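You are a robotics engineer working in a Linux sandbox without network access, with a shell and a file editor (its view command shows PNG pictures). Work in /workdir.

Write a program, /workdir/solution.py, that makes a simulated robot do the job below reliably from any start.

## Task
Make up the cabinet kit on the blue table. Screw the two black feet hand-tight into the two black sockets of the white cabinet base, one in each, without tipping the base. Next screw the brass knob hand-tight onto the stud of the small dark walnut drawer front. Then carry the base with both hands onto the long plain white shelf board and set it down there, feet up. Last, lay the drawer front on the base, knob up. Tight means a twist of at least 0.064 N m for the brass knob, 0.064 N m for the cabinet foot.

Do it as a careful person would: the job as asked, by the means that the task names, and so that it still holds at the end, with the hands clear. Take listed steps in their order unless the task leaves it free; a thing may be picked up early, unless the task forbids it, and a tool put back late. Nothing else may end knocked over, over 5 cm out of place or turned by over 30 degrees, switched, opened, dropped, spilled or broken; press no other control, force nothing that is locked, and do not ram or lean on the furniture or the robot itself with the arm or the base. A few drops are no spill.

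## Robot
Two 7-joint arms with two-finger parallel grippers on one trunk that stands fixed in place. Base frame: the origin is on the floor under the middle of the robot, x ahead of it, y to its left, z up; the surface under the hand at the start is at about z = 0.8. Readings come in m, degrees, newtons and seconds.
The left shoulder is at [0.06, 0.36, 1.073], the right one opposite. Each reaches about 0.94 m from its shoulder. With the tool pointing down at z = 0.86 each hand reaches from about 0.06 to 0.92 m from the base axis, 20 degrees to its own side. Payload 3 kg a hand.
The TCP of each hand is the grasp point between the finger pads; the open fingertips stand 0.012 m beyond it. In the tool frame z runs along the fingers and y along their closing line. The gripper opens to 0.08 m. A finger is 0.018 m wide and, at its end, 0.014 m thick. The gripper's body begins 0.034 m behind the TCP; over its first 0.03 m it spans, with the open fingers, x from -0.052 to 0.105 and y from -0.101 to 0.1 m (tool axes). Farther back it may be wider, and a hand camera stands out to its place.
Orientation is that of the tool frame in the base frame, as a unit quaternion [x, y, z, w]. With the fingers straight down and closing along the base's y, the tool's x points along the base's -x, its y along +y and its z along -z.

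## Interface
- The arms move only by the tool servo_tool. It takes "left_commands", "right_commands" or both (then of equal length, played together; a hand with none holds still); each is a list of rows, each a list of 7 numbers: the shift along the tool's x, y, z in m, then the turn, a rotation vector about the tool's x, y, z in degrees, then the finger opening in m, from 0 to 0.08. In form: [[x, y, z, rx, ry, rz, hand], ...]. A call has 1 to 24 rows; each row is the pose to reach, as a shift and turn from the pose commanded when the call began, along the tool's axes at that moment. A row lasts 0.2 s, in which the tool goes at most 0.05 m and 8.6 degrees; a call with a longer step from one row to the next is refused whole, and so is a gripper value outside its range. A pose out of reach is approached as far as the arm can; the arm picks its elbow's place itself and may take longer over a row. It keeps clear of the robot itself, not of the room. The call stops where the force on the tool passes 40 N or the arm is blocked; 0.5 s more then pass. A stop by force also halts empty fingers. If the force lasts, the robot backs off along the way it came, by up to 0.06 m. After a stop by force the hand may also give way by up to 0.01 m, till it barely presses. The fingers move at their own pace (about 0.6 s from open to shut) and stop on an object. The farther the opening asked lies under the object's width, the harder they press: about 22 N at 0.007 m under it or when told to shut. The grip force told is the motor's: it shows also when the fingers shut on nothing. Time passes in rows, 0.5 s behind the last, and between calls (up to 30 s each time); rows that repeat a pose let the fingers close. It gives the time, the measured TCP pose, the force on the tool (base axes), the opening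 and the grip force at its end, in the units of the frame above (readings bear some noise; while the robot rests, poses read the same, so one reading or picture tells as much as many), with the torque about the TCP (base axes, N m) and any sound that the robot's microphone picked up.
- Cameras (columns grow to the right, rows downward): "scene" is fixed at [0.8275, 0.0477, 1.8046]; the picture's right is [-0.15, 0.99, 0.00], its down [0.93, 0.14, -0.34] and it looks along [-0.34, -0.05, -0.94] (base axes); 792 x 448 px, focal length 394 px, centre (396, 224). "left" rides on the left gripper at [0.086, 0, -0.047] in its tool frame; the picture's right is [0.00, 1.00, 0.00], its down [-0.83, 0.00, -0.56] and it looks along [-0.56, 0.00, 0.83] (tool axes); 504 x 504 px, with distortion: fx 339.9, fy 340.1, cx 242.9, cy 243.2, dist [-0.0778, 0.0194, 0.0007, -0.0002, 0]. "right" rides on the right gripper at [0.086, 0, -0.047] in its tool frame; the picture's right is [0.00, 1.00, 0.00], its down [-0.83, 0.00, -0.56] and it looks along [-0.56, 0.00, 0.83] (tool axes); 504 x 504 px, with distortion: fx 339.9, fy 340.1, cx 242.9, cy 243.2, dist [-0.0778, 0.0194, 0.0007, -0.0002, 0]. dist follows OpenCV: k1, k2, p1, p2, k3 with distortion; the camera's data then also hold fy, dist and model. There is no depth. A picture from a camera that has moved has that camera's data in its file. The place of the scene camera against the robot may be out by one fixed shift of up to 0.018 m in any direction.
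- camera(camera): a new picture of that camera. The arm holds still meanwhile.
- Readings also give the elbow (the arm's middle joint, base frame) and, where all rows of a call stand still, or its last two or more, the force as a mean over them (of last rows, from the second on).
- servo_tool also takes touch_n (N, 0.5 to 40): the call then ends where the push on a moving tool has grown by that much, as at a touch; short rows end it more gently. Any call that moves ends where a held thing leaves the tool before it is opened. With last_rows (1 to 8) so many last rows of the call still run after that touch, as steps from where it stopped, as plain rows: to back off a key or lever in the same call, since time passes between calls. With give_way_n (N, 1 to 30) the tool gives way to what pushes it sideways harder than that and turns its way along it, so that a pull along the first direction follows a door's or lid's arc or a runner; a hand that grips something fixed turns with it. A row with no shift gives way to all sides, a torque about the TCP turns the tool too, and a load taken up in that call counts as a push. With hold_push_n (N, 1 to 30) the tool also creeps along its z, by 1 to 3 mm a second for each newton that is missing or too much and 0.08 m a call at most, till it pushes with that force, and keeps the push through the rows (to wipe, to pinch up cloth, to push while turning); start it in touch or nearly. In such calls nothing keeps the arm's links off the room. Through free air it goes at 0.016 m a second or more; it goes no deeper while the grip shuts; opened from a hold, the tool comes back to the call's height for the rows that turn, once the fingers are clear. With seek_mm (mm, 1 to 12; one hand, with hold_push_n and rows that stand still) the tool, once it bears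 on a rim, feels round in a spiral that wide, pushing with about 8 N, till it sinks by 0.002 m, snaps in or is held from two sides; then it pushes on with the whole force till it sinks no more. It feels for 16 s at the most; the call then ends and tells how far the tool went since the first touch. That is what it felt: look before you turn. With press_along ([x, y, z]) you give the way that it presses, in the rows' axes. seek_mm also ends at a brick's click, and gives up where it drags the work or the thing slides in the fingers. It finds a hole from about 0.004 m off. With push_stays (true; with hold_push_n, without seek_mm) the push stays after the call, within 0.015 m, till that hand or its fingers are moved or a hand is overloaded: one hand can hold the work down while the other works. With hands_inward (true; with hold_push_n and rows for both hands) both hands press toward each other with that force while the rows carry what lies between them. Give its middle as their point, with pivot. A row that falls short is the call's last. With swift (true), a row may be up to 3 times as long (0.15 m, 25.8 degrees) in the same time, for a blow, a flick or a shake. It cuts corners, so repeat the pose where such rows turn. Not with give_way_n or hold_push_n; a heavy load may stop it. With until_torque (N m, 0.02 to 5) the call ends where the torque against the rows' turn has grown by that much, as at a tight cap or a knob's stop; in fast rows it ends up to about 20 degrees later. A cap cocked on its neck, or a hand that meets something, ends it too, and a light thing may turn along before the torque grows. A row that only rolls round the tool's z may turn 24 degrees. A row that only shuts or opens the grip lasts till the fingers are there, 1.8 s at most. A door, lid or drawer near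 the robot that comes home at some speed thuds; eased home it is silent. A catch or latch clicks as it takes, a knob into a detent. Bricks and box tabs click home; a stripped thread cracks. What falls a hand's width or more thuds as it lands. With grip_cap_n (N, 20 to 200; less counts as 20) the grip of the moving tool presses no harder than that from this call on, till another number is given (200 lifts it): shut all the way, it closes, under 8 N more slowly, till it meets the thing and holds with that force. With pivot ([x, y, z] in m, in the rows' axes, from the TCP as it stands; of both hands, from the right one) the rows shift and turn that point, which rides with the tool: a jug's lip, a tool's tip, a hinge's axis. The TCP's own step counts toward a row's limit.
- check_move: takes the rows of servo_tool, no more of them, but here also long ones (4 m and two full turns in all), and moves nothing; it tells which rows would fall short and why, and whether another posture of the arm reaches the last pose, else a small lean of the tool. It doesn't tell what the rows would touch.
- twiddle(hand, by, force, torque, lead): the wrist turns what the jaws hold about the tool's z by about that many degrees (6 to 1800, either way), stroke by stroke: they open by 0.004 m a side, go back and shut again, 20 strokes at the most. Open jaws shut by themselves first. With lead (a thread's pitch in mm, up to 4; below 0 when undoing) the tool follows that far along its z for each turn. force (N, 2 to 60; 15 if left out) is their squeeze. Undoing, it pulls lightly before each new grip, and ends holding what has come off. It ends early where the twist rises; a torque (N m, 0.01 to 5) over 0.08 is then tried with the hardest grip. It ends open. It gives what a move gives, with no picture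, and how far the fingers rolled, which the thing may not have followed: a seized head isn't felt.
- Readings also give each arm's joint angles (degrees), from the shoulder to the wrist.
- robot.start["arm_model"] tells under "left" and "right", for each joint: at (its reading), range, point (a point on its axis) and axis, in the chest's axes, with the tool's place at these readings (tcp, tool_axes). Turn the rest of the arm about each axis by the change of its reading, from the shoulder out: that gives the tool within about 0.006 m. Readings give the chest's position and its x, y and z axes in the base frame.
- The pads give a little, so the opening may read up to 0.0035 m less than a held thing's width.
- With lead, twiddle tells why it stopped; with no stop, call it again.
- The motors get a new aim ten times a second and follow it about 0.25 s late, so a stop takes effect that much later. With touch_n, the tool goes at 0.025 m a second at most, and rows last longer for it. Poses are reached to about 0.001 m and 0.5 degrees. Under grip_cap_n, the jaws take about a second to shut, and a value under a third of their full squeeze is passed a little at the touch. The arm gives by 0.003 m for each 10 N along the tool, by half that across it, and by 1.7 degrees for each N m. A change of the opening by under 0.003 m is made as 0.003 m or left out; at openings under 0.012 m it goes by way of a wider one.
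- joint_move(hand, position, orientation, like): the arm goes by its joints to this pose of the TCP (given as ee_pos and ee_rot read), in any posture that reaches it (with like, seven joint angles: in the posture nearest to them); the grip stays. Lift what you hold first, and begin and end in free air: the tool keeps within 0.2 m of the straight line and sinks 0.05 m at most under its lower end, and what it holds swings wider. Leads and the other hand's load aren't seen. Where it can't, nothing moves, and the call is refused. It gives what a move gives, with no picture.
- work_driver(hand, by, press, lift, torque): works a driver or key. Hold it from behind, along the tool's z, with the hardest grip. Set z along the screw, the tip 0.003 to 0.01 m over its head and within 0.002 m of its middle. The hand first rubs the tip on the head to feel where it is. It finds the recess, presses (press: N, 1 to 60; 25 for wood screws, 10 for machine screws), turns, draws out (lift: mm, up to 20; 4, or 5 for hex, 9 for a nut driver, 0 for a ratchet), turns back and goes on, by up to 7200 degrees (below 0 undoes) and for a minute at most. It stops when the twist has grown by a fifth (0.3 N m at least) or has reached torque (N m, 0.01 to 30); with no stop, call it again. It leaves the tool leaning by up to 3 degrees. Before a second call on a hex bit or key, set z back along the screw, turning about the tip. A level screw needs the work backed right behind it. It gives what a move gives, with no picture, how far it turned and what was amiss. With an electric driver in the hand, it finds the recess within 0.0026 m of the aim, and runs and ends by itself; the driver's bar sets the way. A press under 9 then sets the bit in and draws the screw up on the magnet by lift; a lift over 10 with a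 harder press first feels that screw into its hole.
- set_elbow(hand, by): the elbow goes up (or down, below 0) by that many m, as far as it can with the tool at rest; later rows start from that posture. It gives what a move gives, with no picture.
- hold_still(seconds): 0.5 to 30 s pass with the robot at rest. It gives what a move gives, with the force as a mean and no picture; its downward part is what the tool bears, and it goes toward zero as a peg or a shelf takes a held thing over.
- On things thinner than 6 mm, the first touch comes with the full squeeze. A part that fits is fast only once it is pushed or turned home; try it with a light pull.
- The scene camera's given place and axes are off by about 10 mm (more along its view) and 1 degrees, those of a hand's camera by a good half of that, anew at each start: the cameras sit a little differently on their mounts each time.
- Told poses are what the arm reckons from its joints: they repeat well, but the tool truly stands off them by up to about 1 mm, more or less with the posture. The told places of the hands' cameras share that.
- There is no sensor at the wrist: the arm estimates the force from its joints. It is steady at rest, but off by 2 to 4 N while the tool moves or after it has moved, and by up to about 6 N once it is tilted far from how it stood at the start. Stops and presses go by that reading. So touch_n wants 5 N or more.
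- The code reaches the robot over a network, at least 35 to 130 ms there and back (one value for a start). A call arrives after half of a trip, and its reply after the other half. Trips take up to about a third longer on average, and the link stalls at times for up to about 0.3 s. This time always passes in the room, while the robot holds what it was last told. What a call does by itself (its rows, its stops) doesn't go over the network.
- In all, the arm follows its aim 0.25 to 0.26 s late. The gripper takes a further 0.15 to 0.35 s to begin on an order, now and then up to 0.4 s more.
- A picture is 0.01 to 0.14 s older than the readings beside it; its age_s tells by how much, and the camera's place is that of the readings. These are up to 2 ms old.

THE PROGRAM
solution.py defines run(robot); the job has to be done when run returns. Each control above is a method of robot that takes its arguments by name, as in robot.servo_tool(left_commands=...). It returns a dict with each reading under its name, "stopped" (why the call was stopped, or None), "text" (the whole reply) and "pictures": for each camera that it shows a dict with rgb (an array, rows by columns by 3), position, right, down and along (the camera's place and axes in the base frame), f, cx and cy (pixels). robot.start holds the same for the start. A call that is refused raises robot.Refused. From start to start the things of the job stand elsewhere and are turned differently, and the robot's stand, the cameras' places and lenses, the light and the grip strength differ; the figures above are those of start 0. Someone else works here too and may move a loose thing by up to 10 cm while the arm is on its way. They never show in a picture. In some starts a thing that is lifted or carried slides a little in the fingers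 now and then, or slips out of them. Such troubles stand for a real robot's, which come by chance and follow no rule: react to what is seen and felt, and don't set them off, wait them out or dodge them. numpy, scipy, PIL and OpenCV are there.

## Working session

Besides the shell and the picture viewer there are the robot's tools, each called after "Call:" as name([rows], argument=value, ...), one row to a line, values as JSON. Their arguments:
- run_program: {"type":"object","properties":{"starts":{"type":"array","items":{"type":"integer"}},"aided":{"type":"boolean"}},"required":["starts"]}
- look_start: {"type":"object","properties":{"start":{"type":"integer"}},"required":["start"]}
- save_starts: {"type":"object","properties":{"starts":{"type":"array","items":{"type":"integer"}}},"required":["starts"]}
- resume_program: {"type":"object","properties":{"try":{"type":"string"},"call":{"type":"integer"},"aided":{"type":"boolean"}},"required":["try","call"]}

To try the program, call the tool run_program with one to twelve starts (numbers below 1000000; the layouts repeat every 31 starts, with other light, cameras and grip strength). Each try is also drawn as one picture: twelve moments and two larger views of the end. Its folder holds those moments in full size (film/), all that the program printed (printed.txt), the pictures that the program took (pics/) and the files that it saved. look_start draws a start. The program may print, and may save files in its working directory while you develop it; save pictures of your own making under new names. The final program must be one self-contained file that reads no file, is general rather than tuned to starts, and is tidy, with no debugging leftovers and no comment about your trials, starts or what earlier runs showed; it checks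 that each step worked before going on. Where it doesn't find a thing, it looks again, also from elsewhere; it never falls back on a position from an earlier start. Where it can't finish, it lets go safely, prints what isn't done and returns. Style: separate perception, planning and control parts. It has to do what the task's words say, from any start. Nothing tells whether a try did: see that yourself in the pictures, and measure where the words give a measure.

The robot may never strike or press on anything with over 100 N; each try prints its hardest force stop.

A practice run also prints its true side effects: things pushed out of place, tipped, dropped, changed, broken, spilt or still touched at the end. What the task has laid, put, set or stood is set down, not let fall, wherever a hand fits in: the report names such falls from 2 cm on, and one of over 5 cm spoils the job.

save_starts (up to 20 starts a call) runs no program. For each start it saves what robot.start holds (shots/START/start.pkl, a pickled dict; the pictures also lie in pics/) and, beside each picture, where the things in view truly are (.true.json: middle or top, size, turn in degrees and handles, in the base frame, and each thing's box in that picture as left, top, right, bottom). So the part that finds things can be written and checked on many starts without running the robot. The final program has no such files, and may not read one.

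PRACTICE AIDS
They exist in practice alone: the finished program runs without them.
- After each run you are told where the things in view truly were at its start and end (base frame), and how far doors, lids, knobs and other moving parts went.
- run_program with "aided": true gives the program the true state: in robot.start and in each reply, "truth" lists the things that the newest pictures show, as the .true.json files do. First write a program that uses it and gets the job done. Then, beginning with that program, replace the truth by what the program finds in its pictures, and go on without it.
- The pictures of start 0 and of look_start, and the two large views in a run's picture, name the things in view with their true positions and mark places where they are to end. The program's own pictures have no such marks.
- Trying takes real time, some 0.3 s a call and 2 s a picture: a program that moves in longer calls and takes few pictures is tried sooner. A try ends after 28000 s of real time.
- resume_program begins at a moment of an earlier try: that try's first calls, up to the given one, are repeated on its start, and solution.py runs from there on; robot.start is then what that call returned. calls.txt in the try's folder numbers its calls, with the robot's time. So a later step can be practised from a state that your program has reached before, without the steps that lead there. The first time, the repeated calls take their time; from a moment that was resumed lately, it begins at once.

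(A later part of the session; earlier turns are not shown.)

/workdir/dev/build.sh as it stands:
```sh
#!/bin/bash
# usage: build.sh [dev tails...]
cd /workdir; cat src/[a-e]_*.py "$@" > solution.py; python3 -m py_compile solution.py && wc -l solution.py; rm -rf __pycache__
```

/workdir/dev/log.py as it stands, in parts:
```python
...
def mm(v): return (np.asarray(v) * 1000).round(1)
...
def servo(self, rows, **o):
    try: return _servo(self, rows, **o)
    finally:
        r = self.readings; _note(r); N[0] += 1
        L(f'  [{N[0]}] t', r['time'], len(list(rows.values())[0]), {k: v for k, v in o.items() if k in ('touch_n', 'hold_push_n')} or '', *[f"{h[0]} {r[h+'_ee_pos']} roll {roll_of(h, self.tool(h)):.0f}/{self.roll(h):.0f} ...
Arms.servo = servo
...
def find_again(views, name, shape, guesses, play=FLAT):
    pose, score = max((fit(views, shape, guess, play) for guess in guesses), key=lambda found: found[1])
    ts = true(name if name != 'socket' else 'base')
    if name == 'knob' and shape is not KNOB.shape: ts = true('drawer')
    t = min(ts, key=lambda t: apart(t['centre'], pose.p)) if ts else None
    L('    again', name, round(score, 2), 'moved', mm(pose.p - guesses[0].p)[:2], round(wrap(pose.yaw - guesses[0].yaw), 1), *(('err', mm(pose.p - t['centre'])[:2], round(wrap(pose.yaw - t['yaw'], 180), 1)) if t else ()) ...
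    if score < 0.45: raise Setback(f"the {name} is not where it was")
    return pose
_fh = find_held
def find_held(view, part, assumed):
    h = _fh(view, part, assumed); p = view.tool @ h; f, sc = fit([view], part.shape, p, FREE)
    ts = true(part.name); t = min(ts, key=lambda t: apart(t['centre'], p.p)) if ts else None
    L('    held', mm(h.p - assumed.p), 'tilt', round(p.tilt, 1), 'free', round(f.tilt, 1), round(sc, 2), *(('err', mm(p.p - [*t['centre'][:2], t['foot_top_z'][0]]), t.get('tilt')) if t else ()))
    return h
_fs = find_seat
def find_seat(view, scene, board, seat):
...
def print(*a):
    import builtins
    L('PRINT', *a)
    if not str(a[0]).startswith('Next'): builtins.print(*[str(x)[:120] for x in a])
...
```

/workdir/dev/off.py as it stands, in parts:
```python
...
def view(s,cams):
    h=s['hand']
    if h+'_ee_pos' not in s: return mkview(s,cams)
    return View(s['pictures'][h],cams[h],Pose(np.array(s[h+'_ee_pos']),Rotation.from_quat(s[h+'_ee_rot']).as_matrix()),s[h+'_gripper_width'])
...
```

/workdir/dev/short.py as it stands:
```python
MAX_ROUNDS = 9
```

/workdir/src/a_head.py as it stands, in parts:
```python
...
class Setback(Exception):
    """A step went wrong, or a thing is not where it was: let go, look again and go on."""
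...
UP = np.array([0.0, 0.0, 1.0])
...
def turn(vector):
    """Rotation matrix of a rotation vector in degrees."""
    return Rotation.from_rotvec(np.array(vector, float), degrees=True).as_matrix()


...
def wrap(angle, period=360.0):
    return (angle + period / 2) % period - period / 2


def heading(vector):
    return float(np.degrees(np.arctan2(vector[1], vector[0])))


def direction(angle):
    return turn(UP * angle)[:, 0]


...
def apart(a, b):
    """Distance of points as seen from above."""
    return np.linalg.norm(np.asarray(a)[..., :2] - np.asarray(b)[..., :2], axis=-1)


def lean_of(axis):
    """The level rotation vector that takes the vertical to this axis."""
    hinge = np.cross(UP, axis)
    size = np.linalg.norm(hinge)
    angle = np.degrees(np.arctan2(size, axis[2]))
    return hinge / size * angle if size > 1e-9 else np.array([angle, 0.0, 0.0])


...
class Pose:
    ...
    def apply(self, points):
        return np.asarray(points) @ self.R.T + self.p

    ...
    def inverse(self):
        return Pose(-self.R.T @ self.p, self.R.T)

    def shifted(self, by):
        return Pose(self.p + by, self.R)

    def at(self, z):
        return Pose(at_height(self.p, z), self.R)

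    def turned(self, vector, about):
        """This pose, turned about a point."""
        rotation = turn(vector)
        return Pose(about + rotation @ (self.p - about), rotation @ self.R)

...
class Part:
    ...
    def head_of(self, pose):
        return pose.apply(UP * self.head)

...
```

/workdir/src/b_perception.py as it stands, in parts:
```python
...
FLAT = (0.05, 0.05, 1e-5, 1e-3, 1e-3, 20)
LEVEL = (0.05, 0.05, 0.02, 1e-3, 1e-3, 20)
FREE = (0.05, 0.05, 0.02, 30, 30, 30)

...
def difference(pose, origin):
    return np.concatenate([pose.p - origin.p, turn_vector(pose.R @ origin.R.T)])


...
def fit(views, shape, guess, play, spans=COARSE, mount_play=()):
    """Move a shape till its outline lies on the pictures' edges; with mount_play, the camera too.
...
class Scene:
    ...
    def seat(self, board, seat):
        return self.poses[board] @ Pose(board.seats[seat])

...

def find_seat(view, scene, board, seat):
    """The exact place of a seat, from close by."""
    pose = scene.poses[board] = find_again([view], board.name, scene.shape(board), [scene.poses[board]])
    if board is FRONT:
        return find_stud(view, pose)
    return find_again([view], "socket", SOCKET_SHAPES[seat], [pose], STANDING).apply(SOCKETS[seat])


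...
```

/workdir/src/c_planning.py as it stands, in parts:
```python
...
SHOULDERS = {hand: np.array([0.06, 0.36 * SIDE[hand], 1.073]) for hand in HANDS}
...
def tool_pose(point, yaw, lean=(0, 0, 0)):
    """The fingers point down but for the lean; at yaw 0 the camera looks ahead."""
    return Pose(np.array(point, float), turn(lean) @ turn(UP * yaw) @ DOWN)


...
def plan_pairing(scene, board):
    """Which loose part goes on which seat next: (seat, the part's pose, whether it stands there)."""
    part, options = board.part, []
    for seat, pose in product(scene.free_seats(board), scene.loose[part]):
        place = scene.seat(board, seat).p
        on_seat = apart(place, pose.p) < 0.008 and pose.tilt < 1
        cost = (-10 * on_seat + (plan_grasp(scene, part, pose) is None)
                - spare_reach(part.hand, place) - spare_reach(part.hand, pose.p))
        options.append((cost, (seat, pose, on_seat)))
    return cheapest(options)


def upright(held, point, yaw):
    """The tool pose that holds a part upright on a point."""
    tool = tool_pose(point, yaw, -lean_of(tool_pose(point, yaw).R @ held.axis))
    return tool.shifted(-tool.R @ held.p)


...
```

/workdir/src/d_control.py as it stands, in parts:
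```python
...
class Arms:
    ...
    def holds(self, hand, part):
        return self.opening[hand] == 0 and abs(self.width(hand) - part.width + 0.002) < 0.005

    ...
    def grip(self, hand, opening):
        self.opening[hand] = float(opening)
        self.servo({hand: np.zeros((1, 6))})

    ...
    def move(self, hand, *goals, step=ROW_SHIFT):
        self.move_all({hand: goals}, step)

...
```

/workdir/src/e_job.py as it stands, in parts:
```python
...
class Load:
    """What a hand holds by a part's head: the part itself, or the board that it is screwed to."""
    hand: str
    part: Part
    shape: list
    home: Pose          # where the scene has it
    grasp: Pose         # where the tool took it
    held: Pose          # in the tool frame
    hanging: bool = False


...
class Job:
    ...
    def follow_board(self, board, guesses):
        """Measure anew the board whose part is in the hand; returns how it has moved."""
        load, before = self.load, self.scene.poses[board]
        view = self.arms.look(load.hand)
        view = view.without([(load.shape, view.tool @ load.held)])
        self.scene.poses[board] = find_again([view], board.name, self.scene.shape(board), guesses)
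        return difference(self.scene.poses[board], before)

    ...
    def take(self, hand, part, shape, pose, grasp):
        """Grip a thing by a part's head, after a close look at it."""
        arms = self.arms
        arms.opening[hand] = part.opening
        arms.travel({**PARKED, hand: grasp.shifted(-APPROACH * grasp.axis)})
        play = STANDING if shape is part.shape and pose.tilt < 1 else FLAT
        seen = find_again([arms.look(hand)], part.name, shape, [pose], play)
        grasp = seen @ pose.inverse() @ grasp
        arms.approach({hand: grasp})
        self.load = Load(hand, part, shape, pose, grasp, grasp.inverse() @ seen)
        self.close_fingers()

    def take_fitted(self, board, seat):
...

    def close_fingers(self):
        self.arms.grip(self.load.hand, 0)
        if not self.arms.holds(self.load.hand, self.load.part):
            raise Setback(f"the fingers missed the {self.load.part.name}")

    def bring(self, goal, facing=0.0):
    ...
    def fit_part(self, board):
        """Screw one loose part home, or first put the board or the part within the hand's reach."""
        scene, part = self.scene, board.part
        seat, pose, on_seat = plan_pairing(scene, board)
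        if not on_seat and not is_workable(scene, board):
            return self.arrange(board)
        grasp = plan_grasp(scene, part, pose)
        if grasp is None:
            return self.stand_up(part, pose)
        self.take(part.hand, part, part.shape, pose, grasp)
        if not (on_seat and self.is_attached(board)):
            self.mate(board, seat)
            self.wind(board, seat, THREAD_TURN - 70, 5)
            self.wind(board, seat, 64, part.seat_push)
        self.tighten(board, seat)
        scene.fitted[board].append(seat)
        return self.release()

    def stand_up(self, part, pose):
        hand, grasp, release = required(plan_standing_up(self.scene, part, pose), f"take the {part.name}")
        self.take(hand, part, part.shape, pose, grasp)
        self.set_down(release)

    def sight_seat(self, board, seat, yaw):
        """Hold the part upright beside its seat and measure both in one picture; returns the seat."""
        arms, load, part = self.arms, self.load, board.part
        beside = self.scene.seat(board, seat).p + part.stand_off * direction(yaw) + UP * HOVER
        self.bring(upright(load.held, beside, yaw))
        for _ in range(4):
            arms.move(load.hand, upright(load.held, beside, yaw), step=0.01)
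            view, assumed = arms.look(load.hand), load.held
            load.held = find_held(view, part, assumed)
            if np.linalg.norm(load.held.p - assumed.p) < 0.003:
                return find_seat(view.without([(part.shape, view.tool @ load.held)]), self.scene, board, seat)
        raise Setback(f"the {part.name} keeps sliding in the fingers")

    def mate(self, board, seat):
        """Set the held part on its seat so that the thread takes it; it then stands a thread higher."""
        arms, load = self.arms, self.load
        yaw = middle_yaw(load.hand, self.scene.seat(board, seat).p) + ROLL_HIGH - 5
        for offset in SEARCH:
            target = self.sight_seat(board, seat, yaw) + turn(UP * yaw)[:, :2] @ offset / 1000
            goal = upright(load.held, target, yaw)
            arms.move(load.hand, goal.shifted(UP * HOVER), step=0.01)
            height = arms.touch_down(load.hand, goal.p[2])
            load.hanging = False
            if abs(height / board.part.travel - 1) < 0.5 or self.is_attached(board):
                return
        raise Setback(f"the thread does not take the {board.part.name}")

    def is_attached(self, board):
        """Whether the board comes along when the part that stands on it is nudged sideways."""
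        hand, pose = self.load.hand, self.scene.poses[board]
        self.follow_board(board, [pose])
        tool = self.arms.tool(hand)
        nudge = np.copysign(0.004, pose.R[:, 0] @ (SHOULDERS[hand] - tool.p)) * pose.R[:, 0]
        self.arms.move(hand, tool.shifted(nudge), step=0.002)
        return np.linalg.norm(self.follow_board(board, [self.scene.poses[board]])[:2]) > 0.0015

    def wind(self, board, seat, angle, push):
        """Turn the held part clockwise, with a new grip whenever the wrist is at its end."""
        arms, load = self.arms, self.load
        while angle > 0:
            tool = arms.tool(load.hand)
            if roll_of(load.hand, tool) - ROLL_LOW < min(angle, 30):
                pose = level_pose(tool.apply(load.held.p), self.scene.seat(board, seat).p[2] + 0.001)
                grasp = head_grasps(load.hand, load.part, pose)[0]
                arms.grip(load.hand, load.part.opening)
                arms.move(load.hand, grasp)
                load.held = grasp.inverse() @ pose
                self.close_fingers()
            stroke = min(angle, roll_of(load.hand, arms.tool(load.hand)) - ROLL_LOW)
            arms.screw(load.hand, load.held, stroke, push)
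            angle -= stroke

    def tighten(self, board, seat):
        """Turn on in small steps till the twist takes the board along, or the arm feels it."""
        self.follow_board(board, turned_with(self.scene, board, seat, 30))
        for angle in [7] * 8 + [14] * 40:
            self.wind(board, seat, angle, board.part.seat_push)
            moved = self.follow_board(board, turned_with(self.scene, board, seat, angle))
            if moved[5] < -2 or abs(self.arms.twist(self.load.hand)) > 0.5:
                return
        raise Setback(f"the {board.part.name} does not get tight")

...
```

Call:
run_program(starts=[0,2], aided=true)

```text
start 0: the program crashed; ended at 64 s after 29 calls; force stops 0; side effects: cabinet foot is still touched; picture: runs/019_start0/film.png
truly, at the start (base frame, m): upturned cabinet base middle [0.7, 0.0, 0.815], turned -180.0 degrees; walnut drawer front middle [0.811, 0.272, 0.809], turned 175.0 degrees; white cabinet shelf middle [0.345, -0.072, 0.808], turned -89.0 degrees; meter power button middle [0.62, 0.415, 0.836], slid to -0.0 (shut 0.0, open 0.003); cabinet foot middle [0.63, -0.2, 0.839], turned 90.0 degrees; brass knob middle [0.65, 0.2, 0.814], turned 90.0 degrees; moisture meter middle [0.591, 0.415, 0.814], turned 90.0 degrees; cabinet foot middle [0.78, -0.2, 0.839], turned 90.0 degrees; driver direction slider middle [0.511, 0.566, 0.853], slid to 0.01 (shut 0.0, open 0.02); nail batten middle [0.34, 0.42, 0.819], turned 92.0 degrees; cordless driver battery middle [0.638, 0.57, 0.83], turned 90.0 degrees; cordless driver middle [0.53, 0.587, 0.83], turned 90.0 degrees; driver trigger middle [0.52, 0.605, 0.83], slid to -0.0 (shut 0.0, open 0.008); rubber mallet middle [0.255, 0.61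, 0.829], turned -90.0 degrees
truly, at the end (base frame, m): upturned cabinet base middle [0.703, 0.001, 0.815], turned 180.0 degrees; walnut drawer front middle [0.811, 0.272, 0.809], turned 175.0 degrees; white cabinet shelf middle [0.345, -0.072, 0.808], turned -89.0 degrees; cabinet foot middle [0.613, 0.002, 0.869], turned -67.0 degrees; brass knob middle [0.65, 0.2, 0.814], turned 90.0 degrees; cabinet foot middle [0.78, -0.2, 0.839], turned 90.0 degrees; meter power button middle [0.62, 0.415, 0.836], slid to -0.0 (shut 0.0, open 0.003); driver direction slider middle [0.511, 0.566, 0.853], slid to 0.01 (shut 0.0, open 0.02); moisture meter middle [0.591, 0.415, 0.814], turned 90.0 degrees; nail batten middle [0.34, 0.42, 0.819], turned 92.0 degrees; cordless driver middle [0.53, 0.587, 0.83], turned 90.0 degrees; driver trigger middle [0.52, 0.605, 0.83], slid to -0.0 (shut 0.0, open 0.008); cordless driver battery middle [0.638, 0.57, 0.83], turned 90.0 degrees; rubber mallet middle [0.255, 0.61, 0.829], turned -90.0 degrees; driver chuck middle [0.475, 0.678, 0.83], turned to -0.0 degrees (shut 0.0, open 360.0)
truly, parts that move: meter power button slides from 0 (shut) to 3 (open) mm: -0 at the start, -0 to -0 on the way, -0 at the end; driver direction slider slides from 0 (shut) to 20 (open) mm: 10 at the start, 10 to 10 on the way, 10 at the end; driver trigger slides from 0 (shut) to 8 (open) mm: -0 at the start, -0 to -0 on the way, -0 at the end; first nail slides from 0 (shut) to 20 (open) mm: 0 at the start, 0 to 0 on the way, 0 at the end; driver chuck turns from 0 (shut) to 360 (open) degrees: -0 at the start, -0 to -0 on the way, -0 at the end; third castor fork turns from 0 (shut) to 360 (open) degrees: 0 at the start, 0 to 0 on the way, 0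 at the end
Traceback (most recent call last):
  File "solution.py", line 1734, in run
    try: _run(robot)
         ~~~~^^^^^^^
  File "solution.py", line 1649, in run
    action()
    ~~~~~~^^
  File "solution.py", line 1721, in g
    try: r = f(self, *a, **k)
             ~^^^^^^^^^^^^^^^
  File "solution.py", line 1492, in fit_part
    self.tighten(board, seat)
    ~~~~~~~~~~~~^^^^^^^^^^^^^
  File "solution.py", line 1721, in g
    try: r = f(self, *a, **k)
             ~^^^^^^^^^^^^^^^
  File "solution.py", line 1555, in tighten
    self.follow_board(board, turned_with(self.scene, board, seat, 30))
                             ^^^^^^^^^^^
NameError: name 'turned_with' is not defined

start 2: the program crashed; ended at 64 s after 27 calls; force stops 0; side effects: cabinet foot is still touched; picture: runs/019_start2/film.png
truly, at the start (base frame, m): upturned cabinet base middle [0.741, 0.007, 0.815], turned -3.0 degrees; walnut drawer front middle [0.858, 0.284, 0.809], turned 29.0 degrees; white cabinet shelf middle [0.379, -0.123, 0.808], turned 81.0 degrees; cabinet foot middle [0.68, -0.2, 0.839], turned 90.0 degrees; cabinet foot middle [0.83, -0.2, 0.839], turned 90.0 degrees; brass knob middle [0.7, 0.2, 0.814], turned 90.0 degrees; meter power button middle [0.67, 0.415, 0.836], slid to -0.0 (shut 0.0, open 0.003); moisture meter middle [0.641, 0.415, 0.814], turned 90.0 degrees; nail batten middle [0.39, 0.42, 0.819], turned 92.0 degrees; driver direction slider middle [0.561, 0.566, 0.853], slid to 0.01 (shut 0.0, open 0.02); fence lock lever middle [0.563, -0.715, 0.852], turned to -0.0 degrees (shut 0.0, open 70.0); cordless driver middle [0.58, 0.587, 0.83], turned 90.0 degrees; table fence middle [0.585, -0.711, 0.82], slid to 0.0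 (shut 0.0, open 0.42)
truly, at the end (base frame, m): upturned cabinet base middle [0.741, 0.008, 0.815], turned -4.0 degrees; walnut drawer front middle [0.858, 0.284, 0.809], turned 29.0 degrees; white cabinet shelf middle [0.379, -0.123, 0.808], turned 81.0 degrees; cabinet foot middle [0.651, 0.014, 0.869], turned -67.0 degrees; brass knob middle [0.7, 0.2, 0.814], turned 90.0 degrees; first nail middle [0.392, 0.36, 0.854], slid to 0.0 (shut 0.0, open 0.02); cabinet foot middle [0.83, -0.2, 0.839], turned 90.0 degrees; nail batten middle [0.39, 0.42, 0.819], turned 92.0 degrees; driver direction slider middle [0.561, 0.566, 0.853], slid to 0.01 (shut 0.0, open 0.02); meter power button middle [0.67, 0.415, 0.836], slid to -0.0 (shut 0.0, open 0.003); moisture meter middle [0.641, 0.415, 0.814], turned 90.0 degrees; cordless driver middle [0.58, 0.587, 0.83], turned 90.0 degrees; driver trigger middle [0.57, 0.605, 0.83], slid to -0.0 (shut 0.0, open 0.008); rubber mallet middle [0.305, 0.61, 0.829], turned -90.0 degrees; cordless driver battery middle [0.688, 0.57, 0.83], turned 90.0 degrees; driver chuck middle [0.525, 0.678, 0.83], turned to -0.0 degrees (shut 0.0, open 360.0)
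truly, parts that move: meter power button slides from 0 (shut) to 3 (open) mm: -0 at the start, -0 to -0 on the way, -0 at the end; driver direction slider slides from 0 (shut) to 20 (open) mm: 10 at the start, 10 to 10 on the way, 10 at the end; fence lock lever turns from 0 (shut) to 70 (open) degrees: -0 at the start, -0 to -0 on the way, -0 at the end; table fence slides from 0 (shut) to 420 (open) mm: 0 at the start, 0 to 0 on the way, 0 at the end; first nail slides from 0 (shut) to 20 (open) mm: 0 at the start, 0 to 0 on the way, 0 at the end; driver trigger slides from 0 (shut) to 8 (open) mm: -0 at the start, -0 to -0 on the way, -0 at the end; driver chuck turns from 0 (shut) to 360 (open) degrees: -0 at the start, -0 to -0 on the way, -0 at the end
Traceback (most recent call last):
  File "solution.py", line 1734, in run
    try: _run(robot)
         ~~~~^^^^^^^
  File "solution.py", line 1649, in run
    action()
    ~~~~~~^^
  File "solution.py", line 1721, in g
    try: r = f(self, *a, **k)
             ~^^^^^^^^^^^^^^^
  File "solution.py", line 1492, in fit_part
    self.tighten(board, seat)
    ~~~~~~~~~~~~^^^^^^^^^^^^^
  File "solution.py", line 1721, in g
    try: r = f(self, *a, **k)
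             ~^^^^^^^^^^^^^^^
  File "solution.py", line 1555, in tighten
    self.follow_board(board, turned_with(self.scene, board, seat, 30))
                             ^^^^^^^^^^^
NameError: name 'turned_with' is not defined
```

```bash
cd /workdir && cat > dev/ed.py <<'EOF'
A='/workdir/src/a_head.py';B='/workdir/src/b_perception.py';C='/workdir/src/c_planning.py';D='/workdir/src/d_control.py';E='/workdir/src/e_job.py';LOGF='/workdir/dev/log.py'
def sub(f,a,b):
    s=open(f).read(); assert s.count(a)==1,(f,a,s.count(a)); open(f,'w').write(s.replace(a,b))
EOF
cat > dev/names.py <<'EOF'
"""undefined / unused names in the built sources"""
import ast,builtins,glob,re
src=''.join(open(f).read() for f in sorted(glob.glob('/workdir/src/[a-e]_*.py'))); t=ast.parse(src)
st={n.id for n in ast.walk(t) if isinstance(n,ast.Name) and not isinstance(n.ctx,ast.Load)}|{n.name for n in ast.walk(t) if isinstance(n,(ast.FunctionDef,ast.ClassDef,ast.ExceptHandler))}|{n.arg for n in ast.walk(t) if isinstance(n,ast.arg)}|{a.asname or a.name for a in ast.walk(t) if isinstance(a,ast.alias)}
ld={n.id for n in ast.walk(t) if isinstance(n,ast.Name) and isinstance(n.ctx,ast.Load)}; at={n.attr for n in ast.walk(t) if isinstance(n,ast.Attribute)}
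print('undefined',ld-st-set(dir(builtins)),'unused',st-ld-at-{'run','_',None},'long',[i+1 for i,l in enumerate(src.split('\n')) if len(l)>110])
EOF
echo 'python3 dev/names.py' >> dev/build.sh
cd dev && python3 - <<'EOF'
from ed import *
sub(B,"def find_seat(view",'''def turned_with(scene, board, seat, angle):
    """Guesses for a board that a part on this seat may have taken along by up to that angle."""
    return [scene.poses[board].turned(-UP * step, scene.seat(board, seat).p)
            for step in np.arange(0, angle + 1, 3)]


def find_seat(view''')
EOF
cd ..; dev/build.sh dev/log.py dev/short.py; cut -c1-230 runs/019_start0/log.txt | tail -n +11; grep -E "again|held|seat|touch " runs/019_start2/log.txt
```

```text
1743 solution.py
undefined set() unused {'LEVEL', '__matmul__', '__post_init__', '__init__'} long []
  scene [] 3.8 s | shelf [ 0.3459 -0.0724  0.8   ] 91.5 tilt 0.0 | base [ 0.7004 -0.0001  0.8   ] -0.0 tilt 0.0 | drawer front [0.8112 0.2713 0.8   ] 175.0 tilt 0.0 | foot [ 0.6301 -0.1999  0.8   ] tilt 0 like 0.81 | foot [ 0.7802
PRINT Next: screw in a foot of the base.
fit_part base
take right foot
  [10] t 20.1 22  l [0.5004, 0.3997, 1.0787] roll 40/39 lean 0.4 F [0.3, -2.8, 1.3] Tz -0.22 w 0.08 r [0.6297, -0.1991, 0.9267] roll 145/138 lean 0.2 F [0.0, -1.7, 2.2] Tz 0.23 w 0.08  
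  [11] shot 6 right
    again foot 0.75 moved [1.4 0.4] 0.0 err [1.5 0.5] -90.0
  [12] t 23.0 11 {'touch_n': 10} r [0.6319, -0.1994, 0.8732] roll 145/135 lean 0.3 F [0.0, 0.5, 1.4] Tz 0.19 w 0.08  
  [13] t 24.6 1  r [0.632, -0.1996, 0.8729] roll 145/135 lean 0.3 F [-0.6, 0.2, 1.2] Tz 0.15 w 0.055  
mate base 1
bring
  [14] t 28.4 16  r [0.5826, -0.0269, 0.9135] roll 146/134 lean 0.3 F [-0.3, 0.9, -1.4] Tz 0.0 w 0.055  
  [15] t 29.2 1  r [0.5823, -0.0258, 0.9147] roll 146/134 lean 0.2 F [-0.2, 1.5, -1.3] Tz -0.09 w 0.055  
  [16] shot 7 right
    held [-1.7 -0.   2.6] tilt 0.2 free 0.7 0.98 err [ 0.3  0.1 -0.9] 0
  [17] t 30.1 1  r [0.5842, -0.0254, 0.9178] roll 145/134 lean 0.1 F [-1.8, 1.5, -0.9] Tz -0.08 w 0.055  
  [18] shot 8 right
    held [ 0.3  0.3 -0. ] tilt 0.1 free 0.8 1.0 err [ 0.5  0.5 -1.8] 0
    again base 0.97 moved [1.3 1.1] -0.0 err [1.7 1. ] -0.0
    again socket 0.98 moved [-0.1 -0.2] -0.0 err [1.6 0.8] -0.0
    seat err [1.6 0.9 0. ] by board [1.7 1.  0. ]
  [19] t 31.6 4  r [0.6124, 0.0027, 0.9171] roll 145/133 lean 0.0 F [-1.5, 0.4, 0.1] Tz -0.02 w 0.055  
  [20] t 33.6 11 {'touch_n': 6} r [0.6122, 0.0027, 0.9075] roll 145/133 lean 0.1 F [-0.8, 0.1, 1.2] Tz 0.06 w 0.055  stopped in row 7 (right hand): the force on the tool changed by as much as was asked; the commanded pose now l
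    touch 2.9
wind base 1 470.0 5
  [21] t 38.1 20 {'hold_push_n': 5} r [0.611, -0.0002, 0.9064] roll 2/-1 lean 0.0 F [-1.3, 0.4, 3.0] Tz -0.03 w 0.055  
  [22] t 42.7 20 {'hold_push_n': 5} r [0.6107, 0.003, 0.9054] roll -143/-135 lean 0.1 F [-1.0, 1.0, 4.2] Tz 0.05 w 0.055  
  [23] t 44.2 1  r [0.6106, 0.0029, 0.9053] roll -143/-135 lean 0.1 F [-0.4, 1.3, -0.3] Tz 0.02 w 0.08  
  [24] t 49.6 24  r [0.6105, 0.002, 0.9016] roll 35/29 lean 0.3 F [-0.6, 0.8, -0.2] Tz -0.05 w 0.08  
  [25] t 53.1 15  r [0.6126, 0.0013, 0.9036] roll 145/130 lean 0.1 F [-0.1, 1.0, 0.8] Tz -0.02 w 0.08  
  [26] t 54.8 1  r [0.6125, 0.0013, 0.9037] roll 145/130 lean 0.1 F [-0.5, 1.0, 0.8] Tz -0.05 w 0.056  
  [27] t 57.9 13 {'hold_push_n': 5} r [0.6125, 0.001, 0.9029] roll 53/46 lean 0.1 F [-3.0, -0.6, 3.4] Tz 0.06 w 0.056  
  [28] t 61.1 13 {'hold_push_n': 5} r [0.6123, 0.0017, 0.9021] roll -38/-39 lean 0.3 F [-1.6, -1.6, 5.5] Tz 0.02 w 0.056  
wind base 1 64 5
  [29] t 63.5 9 {'hold_push_n': 5} r [0.612, 0.0021, 0.9016] roll -102/-99 lean 0.3 F [-1.8, 2.0, 5.2] Tz 0.1 w 0.056  
tighten base 1
    again foot 0.78 moved [-1.5  0.1] 0.0 err [-1.1  0.6] -90.0
    held [-0.1 -0.8  1. ] tilt 0.5 free 0.8 1.0 err [-1.1  0.4 -0.3] 1
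    again base 0.86 moved [-1.6 -0.6] -0.1 err [-0.7  0.6] -0.5
    again socket 0.86 moved [ 0.2 -0.2] -0.0 err [-0.5  0.5] -0.5
    seat err [-0.5  1.2 -0. ] by board [-0.7  1.3 -0. ]
    touch 4.3
```

```bash
cd /workdir/dev && python3 - <<'EOF'
from ed import *
s=open(B).read(); i=s.index('def find_held'); open(B,'w').write(s[:i]+'''def find_held(view, part, assumed):
    """A part's pose in the tool frame; it may have slid between the pads, or swung about them."""
    guesses = [view.tool @ assumed.turned((0, swing, 0), np.zeros(3)) for swing in (0, -12, 12, -25, 25)]
    held = view.tool.inverse() @ find_again([view], part.name, part.shape, guesses, FREE)
    return held if abs(held.p[2] - assumed.p[2]) > 0.0025 else held.at(assumed.p[2])
''')
sub(B,"LEVEL = (0.05, 0.05, 0.02, 1e-3, 1e-3, 20)\n","")
sub(C,'''    """The tool pose that holds a part upright on a point."""
    tool = tool_pose(point, yaw, -lean_of(tool_pose(point, yaw).R @ held.axis))
''','''    """The tool pose that holds a part on a point, upright as far as a picture can tell."""
    lean = lean_of(tool_pose(point, yaw).R @ held.axis)
    tool = tool_pose(point, yaw, -lean * (np.linalg.norm(lean) > 3))
''')
sub(E,'''        self.load = Load(hand, part, shape, pose, grasp, grasp.inverse() @ seen)
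        self.close_fingers()
''','''        self.load = Load(hand, part, shape, pose, grasp)
        self.close_fingers(grasp, seen)
''')
sub(E,"    held: Pose          # in the tool frame\n","    held: Pose = None   # in the tool frame\n")
sub(E,'''    def close_fingers(self):
        self.arms.grip(self.load.hand, 0)
        if not self.arms.holds(self.load.hand, self.load.part):
            raise Setback(f"the fingers missed the {self.load.part.name}")
''','''    def close_fingers(self, grasp, pose):
        arms, load = self.arms, self.load
        arms.grip(load.hand, 0)
        if not arms.holds(load.hand, load.part):
            raise Setback(f"the fingers missed the {load.part.name}")
        load.held = Pose(arms.tool(load.hand).p, grasp.R).inverse() @ pose
''')
sub(E,'''                load.held = grasp.inverse() @ pose
                self.close_fingers()
''','''                self.close_fingers(grasp, pose)
''')
sub(E,"on_seat and self.is_attached(board)","on_seat and self.is_attached(board, seat)")
sub(E,'''            if abs(height / board.part.travel - 1) < 0.5 or self.is_attached(board):
                return
''','''            if abs(height - part.travel) < 0.0012 or self.is_attached(board, seat):
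                load.held = goal.inverse() @ Pose(part.head_of(goal @ load.held) - UP * part.head)
                return
''')
sub(E,'''        arms, load = self.arms, self.load
        yaw = middle''','''        arms, load, part = self.arms, self.load, board.part
        yaw = middle''')
sub(E,'take the {board.part.name}")','take the {part.name}")')
s=open(E).read(); i=s.index('    def is_attached'); j=s.index('    def wind'); open(E,'w').write(s[:i]+'''    def is_attached(self, board, seat):
        """Whether the seat comes along when the part that stands on it is nudged sideways."""
        load, pose = self.load, self.scene.poses[board]
        nudge = 0.012 * direction(heading(SHOULDERS[load.hand] - pose.p))
        tool = self.arms.tool(load.hand).shifted(nudge)
        self.arms.move(load.hand, tool, step=0.003)
        self.follow_board(board, [pose, pose.shifted(nudge)])
        return apart(self.scene.seat(board, seat).p, tool.apply(load.held.p)) < 0.0045

'''+s[j:])
sub(E,'''returns how it has moved."""''','''returns its clockwise turn."""''')
sub(E,"        return difference(self.scene.poses[board], before)","        return wrap(before.yaw - self.scene.poses[board].yaw)")
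sub(E,"moved = self.follow_board","turned = self.follow_board"); sub(E,"moved[5] < -2","turned > 2")
sub(C,"apart(place, pose.p) < 0.008","apart(place, pose.p) < 0.006")
sub(LOGF,"; f, sc = fit([view], part.shape, p, FREE)",""); sub(LOGF," 'free', round(f.tilt, 1), round(sc, 2),","")
sub(LOGF,"*(('err', mm(pose.p - t['centre'])[:2], round(wrap(pose.yaw - t['yaw'], 180), 1)) if t else ())","*(('err', mm(pose.p - t['centre'])[:2], round(wrap(pose.yaw - t['yaw'], 180), 1) if play is FLAT else '') if t else ())")
sub(LOGF,"(r['stopped'] or '')[:110]","('TOUCH' if 'as was asked' in (r['stopped'] or '') else (r['stopped'] or '')[:200])")
EOF
cd ..; dev/build.sh dev/log.py dev/short.py
```

```text
1737 solution.py
undefined set() unused {'__post_init__', '__matmul__', '__init__'} long []
```

Call:
run_program(starts=[0,2], aided=true)

```text
start 0: the program ran to its end; ended at 457 s after 306 calls; force stops 1, the hardest at 40 N; side effects: none; picture: runs/020_start0/film.png
truly, at the start (base frame, m): upturned cabinet base middle [0.7, 0.0, 0.815], turned -180.0 degrees; walnut drawer front middle [0.811, 0.272, 0.809], turned 175.0 degrees; white cabinet shelf middle [0.345, -0.072, 0.808], turned -89.0 degrees; meter power button middle [0.62, 0.415, 0.836], slid to -0.0 (shut 0.0, open 0.003); cabinet foot middle [0.63, -0.2, 0.839], turned 90.0 degrees; brass knob middle [0.65, 0.2, 0.814], turned 90.0 degrees; moisture meter middle [0.591, 0.415, 0.814], turned 90.0 degrees; cabinet foot middle [0.78, -0.2, 0.839], turned 90.0 degrees; driver direction slider middle [0.511, 0.566, 0.853], slid to 0.01 (shut 0.0, open 0.02); nail batten middle [0.34, 0.42, 0.819], turned 92.0 degrees; cordless driver battery middle [0.638, 0.57, 0.83], turned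 90.0 degrees; cordless driver middle [0.53, 0.587, 0.83], turned 90.0 degrees; driver trigger middle [0.52, 0.605, 0.83], slid to -0.0 (shut 0.0, open 0.008); rubber mallet middle [0.255, 0.61, 0.829], turned -90.0 degrees
truly, at the end (base frame, m): upturned cabinet base middle [0.472, -0.343, 0.831], turned -22.0 degrees; walnut drawer front middle [0.47, -0.386, 0.845], turned 58.0 degrees; white cabinet shelf middle [0.345, -0.072, 0.808], turned -89.0 degrees; cabinet foot middle [0.556, -0.383, 0.881], turned -57.0 degrees; brass knob middle [0.467, -0.387, 0.868], turned 167.0 degrees; cabinet foot middle [0.389, -0.315, 0.889], turned 158.0 degrees; meter power button middle [0.62, 0.415, 0.836], slid to -0.0 (shut 0.0, open 0.003); driver direction slider middle [0.511, 0.566, 0.853], slid to 0.01 (shut 0.0, open 0.02); moisture meter middle [0.591, 0.415, 0.814], turned 90.0 degrees; nail batten middle [0.34, 0.42, 0.819], turned 92.0 degrees; cordless driver middle [0.53, 0.587, 0.83], turned 90.0 degrees; driver trigger middle [0.52, 0.605, 0.83], slid to -0.0 (shut 0.0, open 0.008); cordless driver battery middle [0.638, 0.57, 0.83], turned 90.0 degrees; fence lock lever middle [0.513, -0.715, 0.852], turned to -0.0 degrees (shut 0.0, open 70.0); rubber mallet middle [0.255, 0.61, 0.829], turned -90.0 degrees; driver chuck middle [0.475, 0.678, 0.83], turned to -0.0 degrees (shut 0.0, open 360.0)
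truly, parts that move: meter power button slides from 0 (shut) to 3 (open) mm: -0 at the start, -0 to -0 on the way, -0 at the end; driver direction slider slides from 0 (shut) to 20 (open) mm: 10 at the start, 10 to 10 on the way, 10 at the end; driver trigger slides from 0 (shut) to 8 (open) mm: -0 at the start, -0 to -0 on the way, -0 at the end; first nail slides from 0 (shut) to 20 (open) mm: 0 at the start, 0 to 0 on the way, 0 at the end; driver chuck turns from 0 (shut) to 360 (open) degrees: -0 at the start, -0 to -0 on the way, -0 at the end; third castor fork turns from 0 (shut) to 360 (open) degrees: 0 at the start, 0 to 0 on the way, 0 at the end; third castor wheel turns from 0 (shut) to 360 (open) degrees: -0 at the start, -0 to -0 on the way, -0 at the end; fence lock lever turns from 0 (shut) to 70 (open) degrees: -0 at the start, -0 to -0 on the way, -0 at the end
Setback: stopped in row 20 (right hand): the force on the tool passed its limit at 40 N (the readings are from after the
Setback: the left hand fell short of its goal
Setback: the base is not where it was
Setback: the foot is not where it was
Not done: carry the base onto the shelf; lay the drawer front on the base.

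start 2: the program ran to its end; ended at 429 s after 221 calls; force stops 0; side effects: loose shelf was pushed out of place; picture: runs/020_start2/film.png
truly, at the start (base frame, m): upturned cabinet base middle [0.741, 0.007, 0.815], turned -3.0 degrees; walnut drawer front middle [0.858, 0.284, 0.809], turned 29.0 degrees; white cabinet shelf middle [0.379, -0.123, 0.808], turned 81.0 degrees; cabinet foot middle [0.68, -0.2, 0.839], turned 90.0 degrees; cabinet foot middle [0.83, -0.2, 0.839], turned 90.0 degrees; brass knob middle [0.7, 0.2, 0.814], turned 90.0 degrees; meter power button middle [0.67, 0.415, 0.836], slid to -0.0 (shut 0.0, open 0.003); moisture meter middle [0.641, 0.415, 0.814], turned 90.0 degrees; nail batten middle [0.39, 0.42, 0.819], turned 92.0 degrees; driver direction slider middle [0.561, 0.566, 0.853], slid to 0.01 (shut 0.0, open 0.02); fence lock lever middle [0.563, -0.715, 0.852], turned to -0.0 degrees (shut 0.0, open 70.0); cordless driver middle [0.58, 0.587, 0.83], turned 90.0 degrees; table fence middle [0.585, -0.711, 0.82], slid to 0.0 (shut 0.0, open 0.42)
truly, at the end (base frame, m): upturned cabinet base middle [0.242, -0.104, 0.831], turned -82.0 degrees; walnut drawer front middle [0.812, 0.294, 0.809], turned -41.0 degrees; white cabinet shelf middle [0.29, -0.111, 0.808], turned 94.0 degrees; nail batten middle [0.39, 0.42, 0.819], turned 92.0 degrees; driver direction slider middle [0.561, 0.566, 0.853], slid to 0.01 (shut 0.0, open 0.02); meter power button middle [0.67, 0.415, 0.836], slid to -0.0 (shut 0.0, open 0.003); moisture meter middle [0.641, 0.415, 0.814], turned 90.0 degrees; cordless driver middle [0.58, 0.587, 0.83], turned 90.0 degrees; driver trigger middle [0.57, 0.605, 0.83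], slid to -0.0 (shut 0.0, open 0.008); rubber mallet middle [0.305, 0.61, 0.829], turned -90.0 degrees; cordless driver battery middle [0.688, 0.57, 0.83], turned 90.0 degrees; fence lock lever middle [0.563, -0.715, 0.852], turned to -0.0 degrees (shut 0.0, open 70.0); driver chuck middle [0.525, 0.678, 0.83], turned to -0.0 degrees (shut 0.0, open 360.0); table fence middle [0.585, -0.711, 0.82], slid to 0.0 (shut 0.0, open 0.42); cabinet foot middle [0.254, -0.193, 0.885], turned -62.0 degrees; brass knob middle [0.812, 0.294, 0.833], turned -79.0 degrees
truly, parts that move: meter power button slides from 0 (shut) to 3 (open) mm: -0 at the start, -0 to -0 on the way, -0 at the end; driver direction slider slides from 0 (shut) to 20 (open) mm: 10 at the start, 10 to 10 on the way, 10 at the end; fence lock lever turns from 0 (shut) to 70 (open) degrees: -0 at the start, -0 to -0 on the way, -0 at the end; table fence slides from 0 (shut) to 420 (open) mm: 0 at the start, 0 to 0 on the way, 0 at the end; first nail slides from 0 (shut) to 20 (open) mm: 0 at the start, 0 to 0 on the way, 0 at the end; driver trigger slides from 0 (shut) to 8 (open) mm: -0 at the start, -0 to -0 on the way, -0 at the end; driver chuck turns from 0 (shut) to 360 (open) degrees: -0 at the start, -0 to -0 on the way, -0 at the end; third castor fork turns from 0 (shut) to 360 (open) degrees: 0 at the start, 0 to 0 on the way, 0 at the end
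Setback: the right hand fell short of its goal
Setback: the left hand fell short of its goal
Setback: the left hand fell short of its goal
Setback: something is in the way of setting it down
Setback: something is in the way of setting it down
Not done: lay the drawer front on the base.
```

```bash
cd /workdir && cat > dev/lg.py <<'EOF'
"""compact log: lg.py RUN [from_call to_call] [-v]"""
import sys,re,glob
a=[x for x in sys.argv[1:] if x!='-v']; v='-v' in sys.argv
lo,hi=(int(a[1]),int(a[2])) if len(a)>2 else (0,10**6); n=0; insurvey=False; out=[]
for l in open(glob.glob(f'/workdir/runs/{a[0]}/log.txt')[0]):
    l=l.rstrip(); m=re.match(r'  \[(\d+)\]',l)
    if m: n=int(m[1])
    if not l.startswith(' '): insurvey=l.startswith('survey')
    if not lo<=n<=hi: continue
    if m and (insurvey or not v): continue
    l=re.sub(r' +',' ',l).replace('[ ','[').replace(', ',' ').replace("'hold_push_n':",'P').replace("'touch_n':",'T').replace(' tilt 0.0','').replace(' 0.8 ]',']')
    if l.startswith(('survey','release','bring')) and not v: continue
    out.append(('\n' if v or l.startswith(('PRINT',' scene','SETB')) else ' ;')+(f'<{n}>' if l.startswith(('PRINT','SETB')) else '')+l.strip())
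print(''.join(out))
EOF
python3 dev/lg.py 020_start0 | cut -c1-1500
```

```text
scene [] 3.8 s | shelf [0.3458 -0.0723] 91.5 | base [0.7004 -0.0001] -0.0 | drawer front [0.8114 0.2713] 175.0 | foot [0.6302 -0.2] tilt 0 like 0.81 | foot [0.7802 -0.2001] tilt 0 like 0.79 | knob [0.6504 0.1994] tilt 0 like 0.84
<9>PRINT Next: screw in a foot of the base. ;fit_part base ;take right foot ;again foot 0.63 moved [0.9 0.4] -0.0 err [1.1 0.4] ;mate base 1 ;again foot 1.0 moved [-0.6 -0.9] -2.9 err [-0.3 -0.2] ;held [-1.1 0.2 0. ] tilt 0.4 err [-0.3 -0.2 0.4] 0 ;again base 0.99 moved [1. 1.1] -0.0 err [1.4 1. ] -0.0 ;again socket 1.0 moved [-0.1 -0.2] -0.0 err [1.3 0.8] ;seat err [1.3 0.8 0. ] by board [1.4 1. 0. ] ;touch 0.8 ;is_attached base 1 ;again base 0.77 moved [0.7 1.1] 0.1 err [2.1 2.1] 0.1 ;-> False ;again foot 1.0 moved [-2.8 -2.4] -5.3 err [-1.8 -0.9] ;held [-3.8 -0.2 0. ] tilt 2.6 err [-1.9 -0.9 2. ] 3 ;again foot 1.0 moved [-0.1 0.1] 14.5 err [-1.3 -1. ] ;held [-0. -0.2 0. ] tilt 2.8 err [-1.3 -1. 1.5] 3 ;again base 0.96 moved [-0.5 -0.8] -0.1 err [1.6 1.2] -0.0 ;again socket 1.0 moved [-0.1 -0.2] -0.0 err [1.5 1.1] ;seat err [1.5 1.1 0. ] by board [1.6 1.3 0. ] ;touch 5.6 ;wind base 1 470.0 5
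<28>SETBACK in wind stopped in row 20 (right hand): the force on the tool passed its limit at 40 N (the readings are from after the stop); the commanded pose is now the measured one
<28>SETBACK in fit_part stopped in row 20 (right hand): the force on the tool passed its limit at 40 N (the readings are from after the stop); the commanded pose is now the measured one
<28>PRINT Setback: stopped in row 20 (right hand): the force on the tool passed its limit at 40 N (the readings are from after the stop); the commanded pose is now the measured one ;let_go
scene [] 3.8 s | shelf [0.3458 -0.0722] 91.5 | base [0.704 0.0012] -0.4 | drawer front [0.8114 0.2714] 175.1 | foot [0.6141 0.0016 0.8342] tilt 0 like 0.73 | foot [0.7802 -0.1999] tilt 0 like 0.79 | knob [0.6504 0.1993] tilt 0 like 0.83
<39>PRINT Next: screw in a foot of the base. ;fit_part base ;take right foot ;again foot 0.57 moved [0.3 0.9] -0.0 err [1.4 0.5] ;is_attached base 1 ;again base 0.62 moved [-8.8 -5.5] 0.6 err [1.2 -1.3] -0.9 ;-> True ;tighten base 1 ;again base 0.62 moved [-0. -0.1] -0.1 err [1.2 -1.4] -0.9 ;wind base 1 7 5 ;again base 0.74 moved [0.7 3. ] 0.8 err [1.9 1.5] -0.1 ;wind base 1 7 5 ;again base 0.63 moved [-1.1 -2.9] -0.8 err [0.8 -1.4] -0.9 ;wind base 1 7 5 ;again base 0.64 moved [0. -0.2] -0.1 err [0.9 -1.6] -1.0 ;wind base 1 7 5 ;again base 0.67 moved [0.9 2. ] 0.6 err [1.7 0.4] -0.4 ;wind base 1 7 5 ;again base 0.74 moved [-0.1 -0.4] 0.0 err [1.7 0. ] -0.3 ;wind base 1 7 5 ;again base 0.65 moved [0.1 -0.2] -0.0 err [1.8 -0.1] -0.4 ;wind base 1 7 5 ;again base 0.72 moved [-0.7 0.9] 0.3 err [1.1 0.8] -0.1 ;wind base 1 7 5 ;again base 0.71 moved [-0.1 -0.2] 0.1 err [0.9 0.6] 0.0 ;wind base 1 14 5 ;again base 0.7 moved [-0.3 0.2] -0.0 err [0.6 0.8] -0.0 ;wind base 1 14 5 ;again base 0.81 moved [0.1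 -0.6] -0.2 err [0.7 0.2] -0.2 ;wind base 1 14 5 ;again base 0.86 moved [-0.1 -0.4] -0.1 err [0.6 -0.2] -0.3 ;wind base 1 14 5 ;again base 0.84 moved [0. 1.] -0.2 err [0.6 -0.2] 0.4 ;wind base 1 14 5 ;again base 0.79 moved [-0.4 -0.8] 0.1 err [0.3 -1. ] 0.5 ;wind base 1 14 5 ;again base 0.84 moved [0.3 1. ] -0.2 err [0.5 -1.1] 0.3 ;wind base 1 14 5 ;again base 0.85 moved [0. 0.8] 0.0 err [0.5 -0.3] 0.4 ;wind base 1 14 5 ;again base 0.71 moved [-0.3 0.1] 0.1 err [0.3 -0.2] 0.4 ;wind base
scene [] 3.1 s | shelf [0.3456 -0.0725] 91.4 | base [0.6947 -0.0048] -2.2 | drawer front [0.811 0.2713] 175.1 | foot [0.7803 -0.2] tilt 0 like 0.80 | knob [0.6502 0.1991] tilt 0 like 0.84
<147>PRINT Next: screw in a foot of the base. ;fit_part base ;arrange base ;swing 1 ;take right foot ;again foot 0.57 moved [0.8 1.3] 0.0 err [1.5 1. ] ;tighten base 1 ;again base 0.71 moved [13.6 3.2] 9.2 err [-0.7 -0.6] -1.0 ;wind base 1 7 5 ;again base 0.76 moved [-5.1 -1.7] -3.5 err [-0.8 -1.3] -0.6 ;rel [35 10]
scene [] 3.0 s | shelf [0.3459 -0.0723] 91.5 | base [0.7044 -0.0026] -80.0 | drawer front [0.8113 0.2713] 175.1 | foot [0.7803 -0.1999] tilt 0 like 0.79 | knob [0.6503 0.1991] tilt 0 like 0.84
<168>PRINT Next: screw in a foot of the base. ;fit_part base ;take right foot ;again foot 0.83 moved [0.8 0.5] 0.0 err [1.1 0.6] ;mate base 0 ;again foot 1.0 moved [-0.6 -0.2] -6.3 err [0.2 0.6] ;held [-0.6 -0.2 0. ] tilt 0.6 err [0.2 0.5 0.2] 0 ;again base 0.97 moved [1. 1.2] 0.0 err [1.4 0.6] 0.1 ;again socket 1.0 moved [-0.1 -0.1] -0.0 err [1.2 0.5] ;seat err [1.3 0.5 0. ] by board [1.5 0.6 0. ] ;touch 4.3 ;wind base 0 470.0 5 ;wind base 0 64 5 ;tighten base 0 ;again base 0.84 moved [-0. 0.2] -0.1 err [0.3 0.8] 0.0 ;wind base 0 7 5 ;again base 0.75 moved [-0.4 1. ] -0.4 err [-1.1 1.7] -0.4 ;rel [181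 36]
scene [] 1.9 s | shelf [0.3456 -0.0723] 91.5 | base [0.7067 -0.0025] -80.5 | drawer front [0.8113 0.2712] 175.1 | knob [0.6504 0.1992] tilt 0 like 0.85
<200>PRINT Next: screw in a knob of the drawer front. ;fit_part drawer front ;take left knob ;again knob 0.9 moved [0.6 1.3] -0.0 err [1. 0.5] ;mate drawer front 0 ;again knob 0.62 moved [0.1 -1.5] -2.6 err [0.1 -0.8] ;held [1.5 0. 0. ] tilt 0.3 err [0.1 -0.8 0.5] 0 ;again drawer front 0.84 moved [0.5 0.8] 0.0 err [0.8 0. ] 0.1 ;seat err [0.8 1. -0. ] by board [0.8 0. -0. ] ;touch 3.8 ;wind drawer front 0 470.0 5 ;wind drawer front 0 64 12 ;tighten drawer front 0 ;again drawer front 1.0 moved [0.9 1.1] -2.6 err [-0.3 -0.9] -0.5 ;wind drawer front 0 7 12 ;again drawer front 1.0 moved [-0. -0.] 0.0 err [-0.3 -0.9] 0.5 ;wind drawer front 0 7 12 ;again drawer front 1.0 moved [0.5 0.4] -3.5 err [0.1 -0.5] -0.0 ;rel [254]
<226>SETBACK in release the left hand fell short of its goal
<226>SETBACK in fit_part the left hand fell short of its goal
<226>PRINT Setback: the left hand fell short of its goal ;let_go
scene [] 1.2 s | shelf [0.3458 -0.0722] 91.5 | base [0.7066 -0.0025] -80.4 | drawer front [0.8136 0.2728] 168.9
<236>PRINT Next: carry the base onto the shelf. ;carry_base ;again base 0.78 moved [0.3 0.1] -0.2 err [0.9 -0.4] -0.6
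scene [] 1.3 s | shelf [0.3459 -0.0721] 91.5 | base [0.3837 0.0284 0.816 ] -89.8 | drawer front [0.8138 0.2728] 168.8
<265>PRINT Next: lay the drawer front on the base. ;lay_front ;take left knob ;again knob 0.95 moved [0.4 -0.2] -0.1 err [1.3 -1.4] -0.3 ;set_down ;touch 10.2
scene [] 1.9 s | shelf [0.3458 -0.0723] 91.5 | base [0.2643 -0.115 0.816 ] -153.6 | drawer front [0.3817 0.0305 0.8399] 172.3 tilt 7.4
<283>PRINT Next: carry the base onto the shelf. ;carry_base ;arrange base ;swing 1 ;take right foot ;again foot 0.51 moved [0.5 1.1] 0.0 err [1.5 1.1] ;tighten base 1 ;again base 0.37 moved [-49.7 -17.8] 35.1 err [-137.4 104.2] -30.5
<291>SETBACK in tighten the base is not where it was
<291>SETBACK in swing the base is not where it was
<291>SETBACK in arrange the base is not where it was
<291>SETBACK in carry_base the base is not where it was
<291>PRINT Setback: the base is not where it was ;let_go
scene [] 2.6 s | shelf [0.3457 -0.0726] 91.5 | base [0.4724 -0.3413 0.8147] 158.0 tilt 6.1 | drawer front [0.471 -0.3857 0.8343] -121.7 tilt 7.3
<302>PRINT Next: carry the base onto the shelf. ;carry_base ;arrange base ;swing 1 ;take right foot ;again foot 0.13 moved [14.1 -0.4] 7.6 err [13.9 4.4] 42.6
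<304>SETBACK in take the foot is not where it was
<304>SETBACK in swing the foot is not where it was
<304>SETBACK in arrange the foot is not where it was
<304>SETBACK in carry_base the foot is not where it was
<304>PRINT Setback: the foot is not where it was ;let_go
<306>PRINT Not done: carry the base onto the shelf; lay the drawer front on the base.
```

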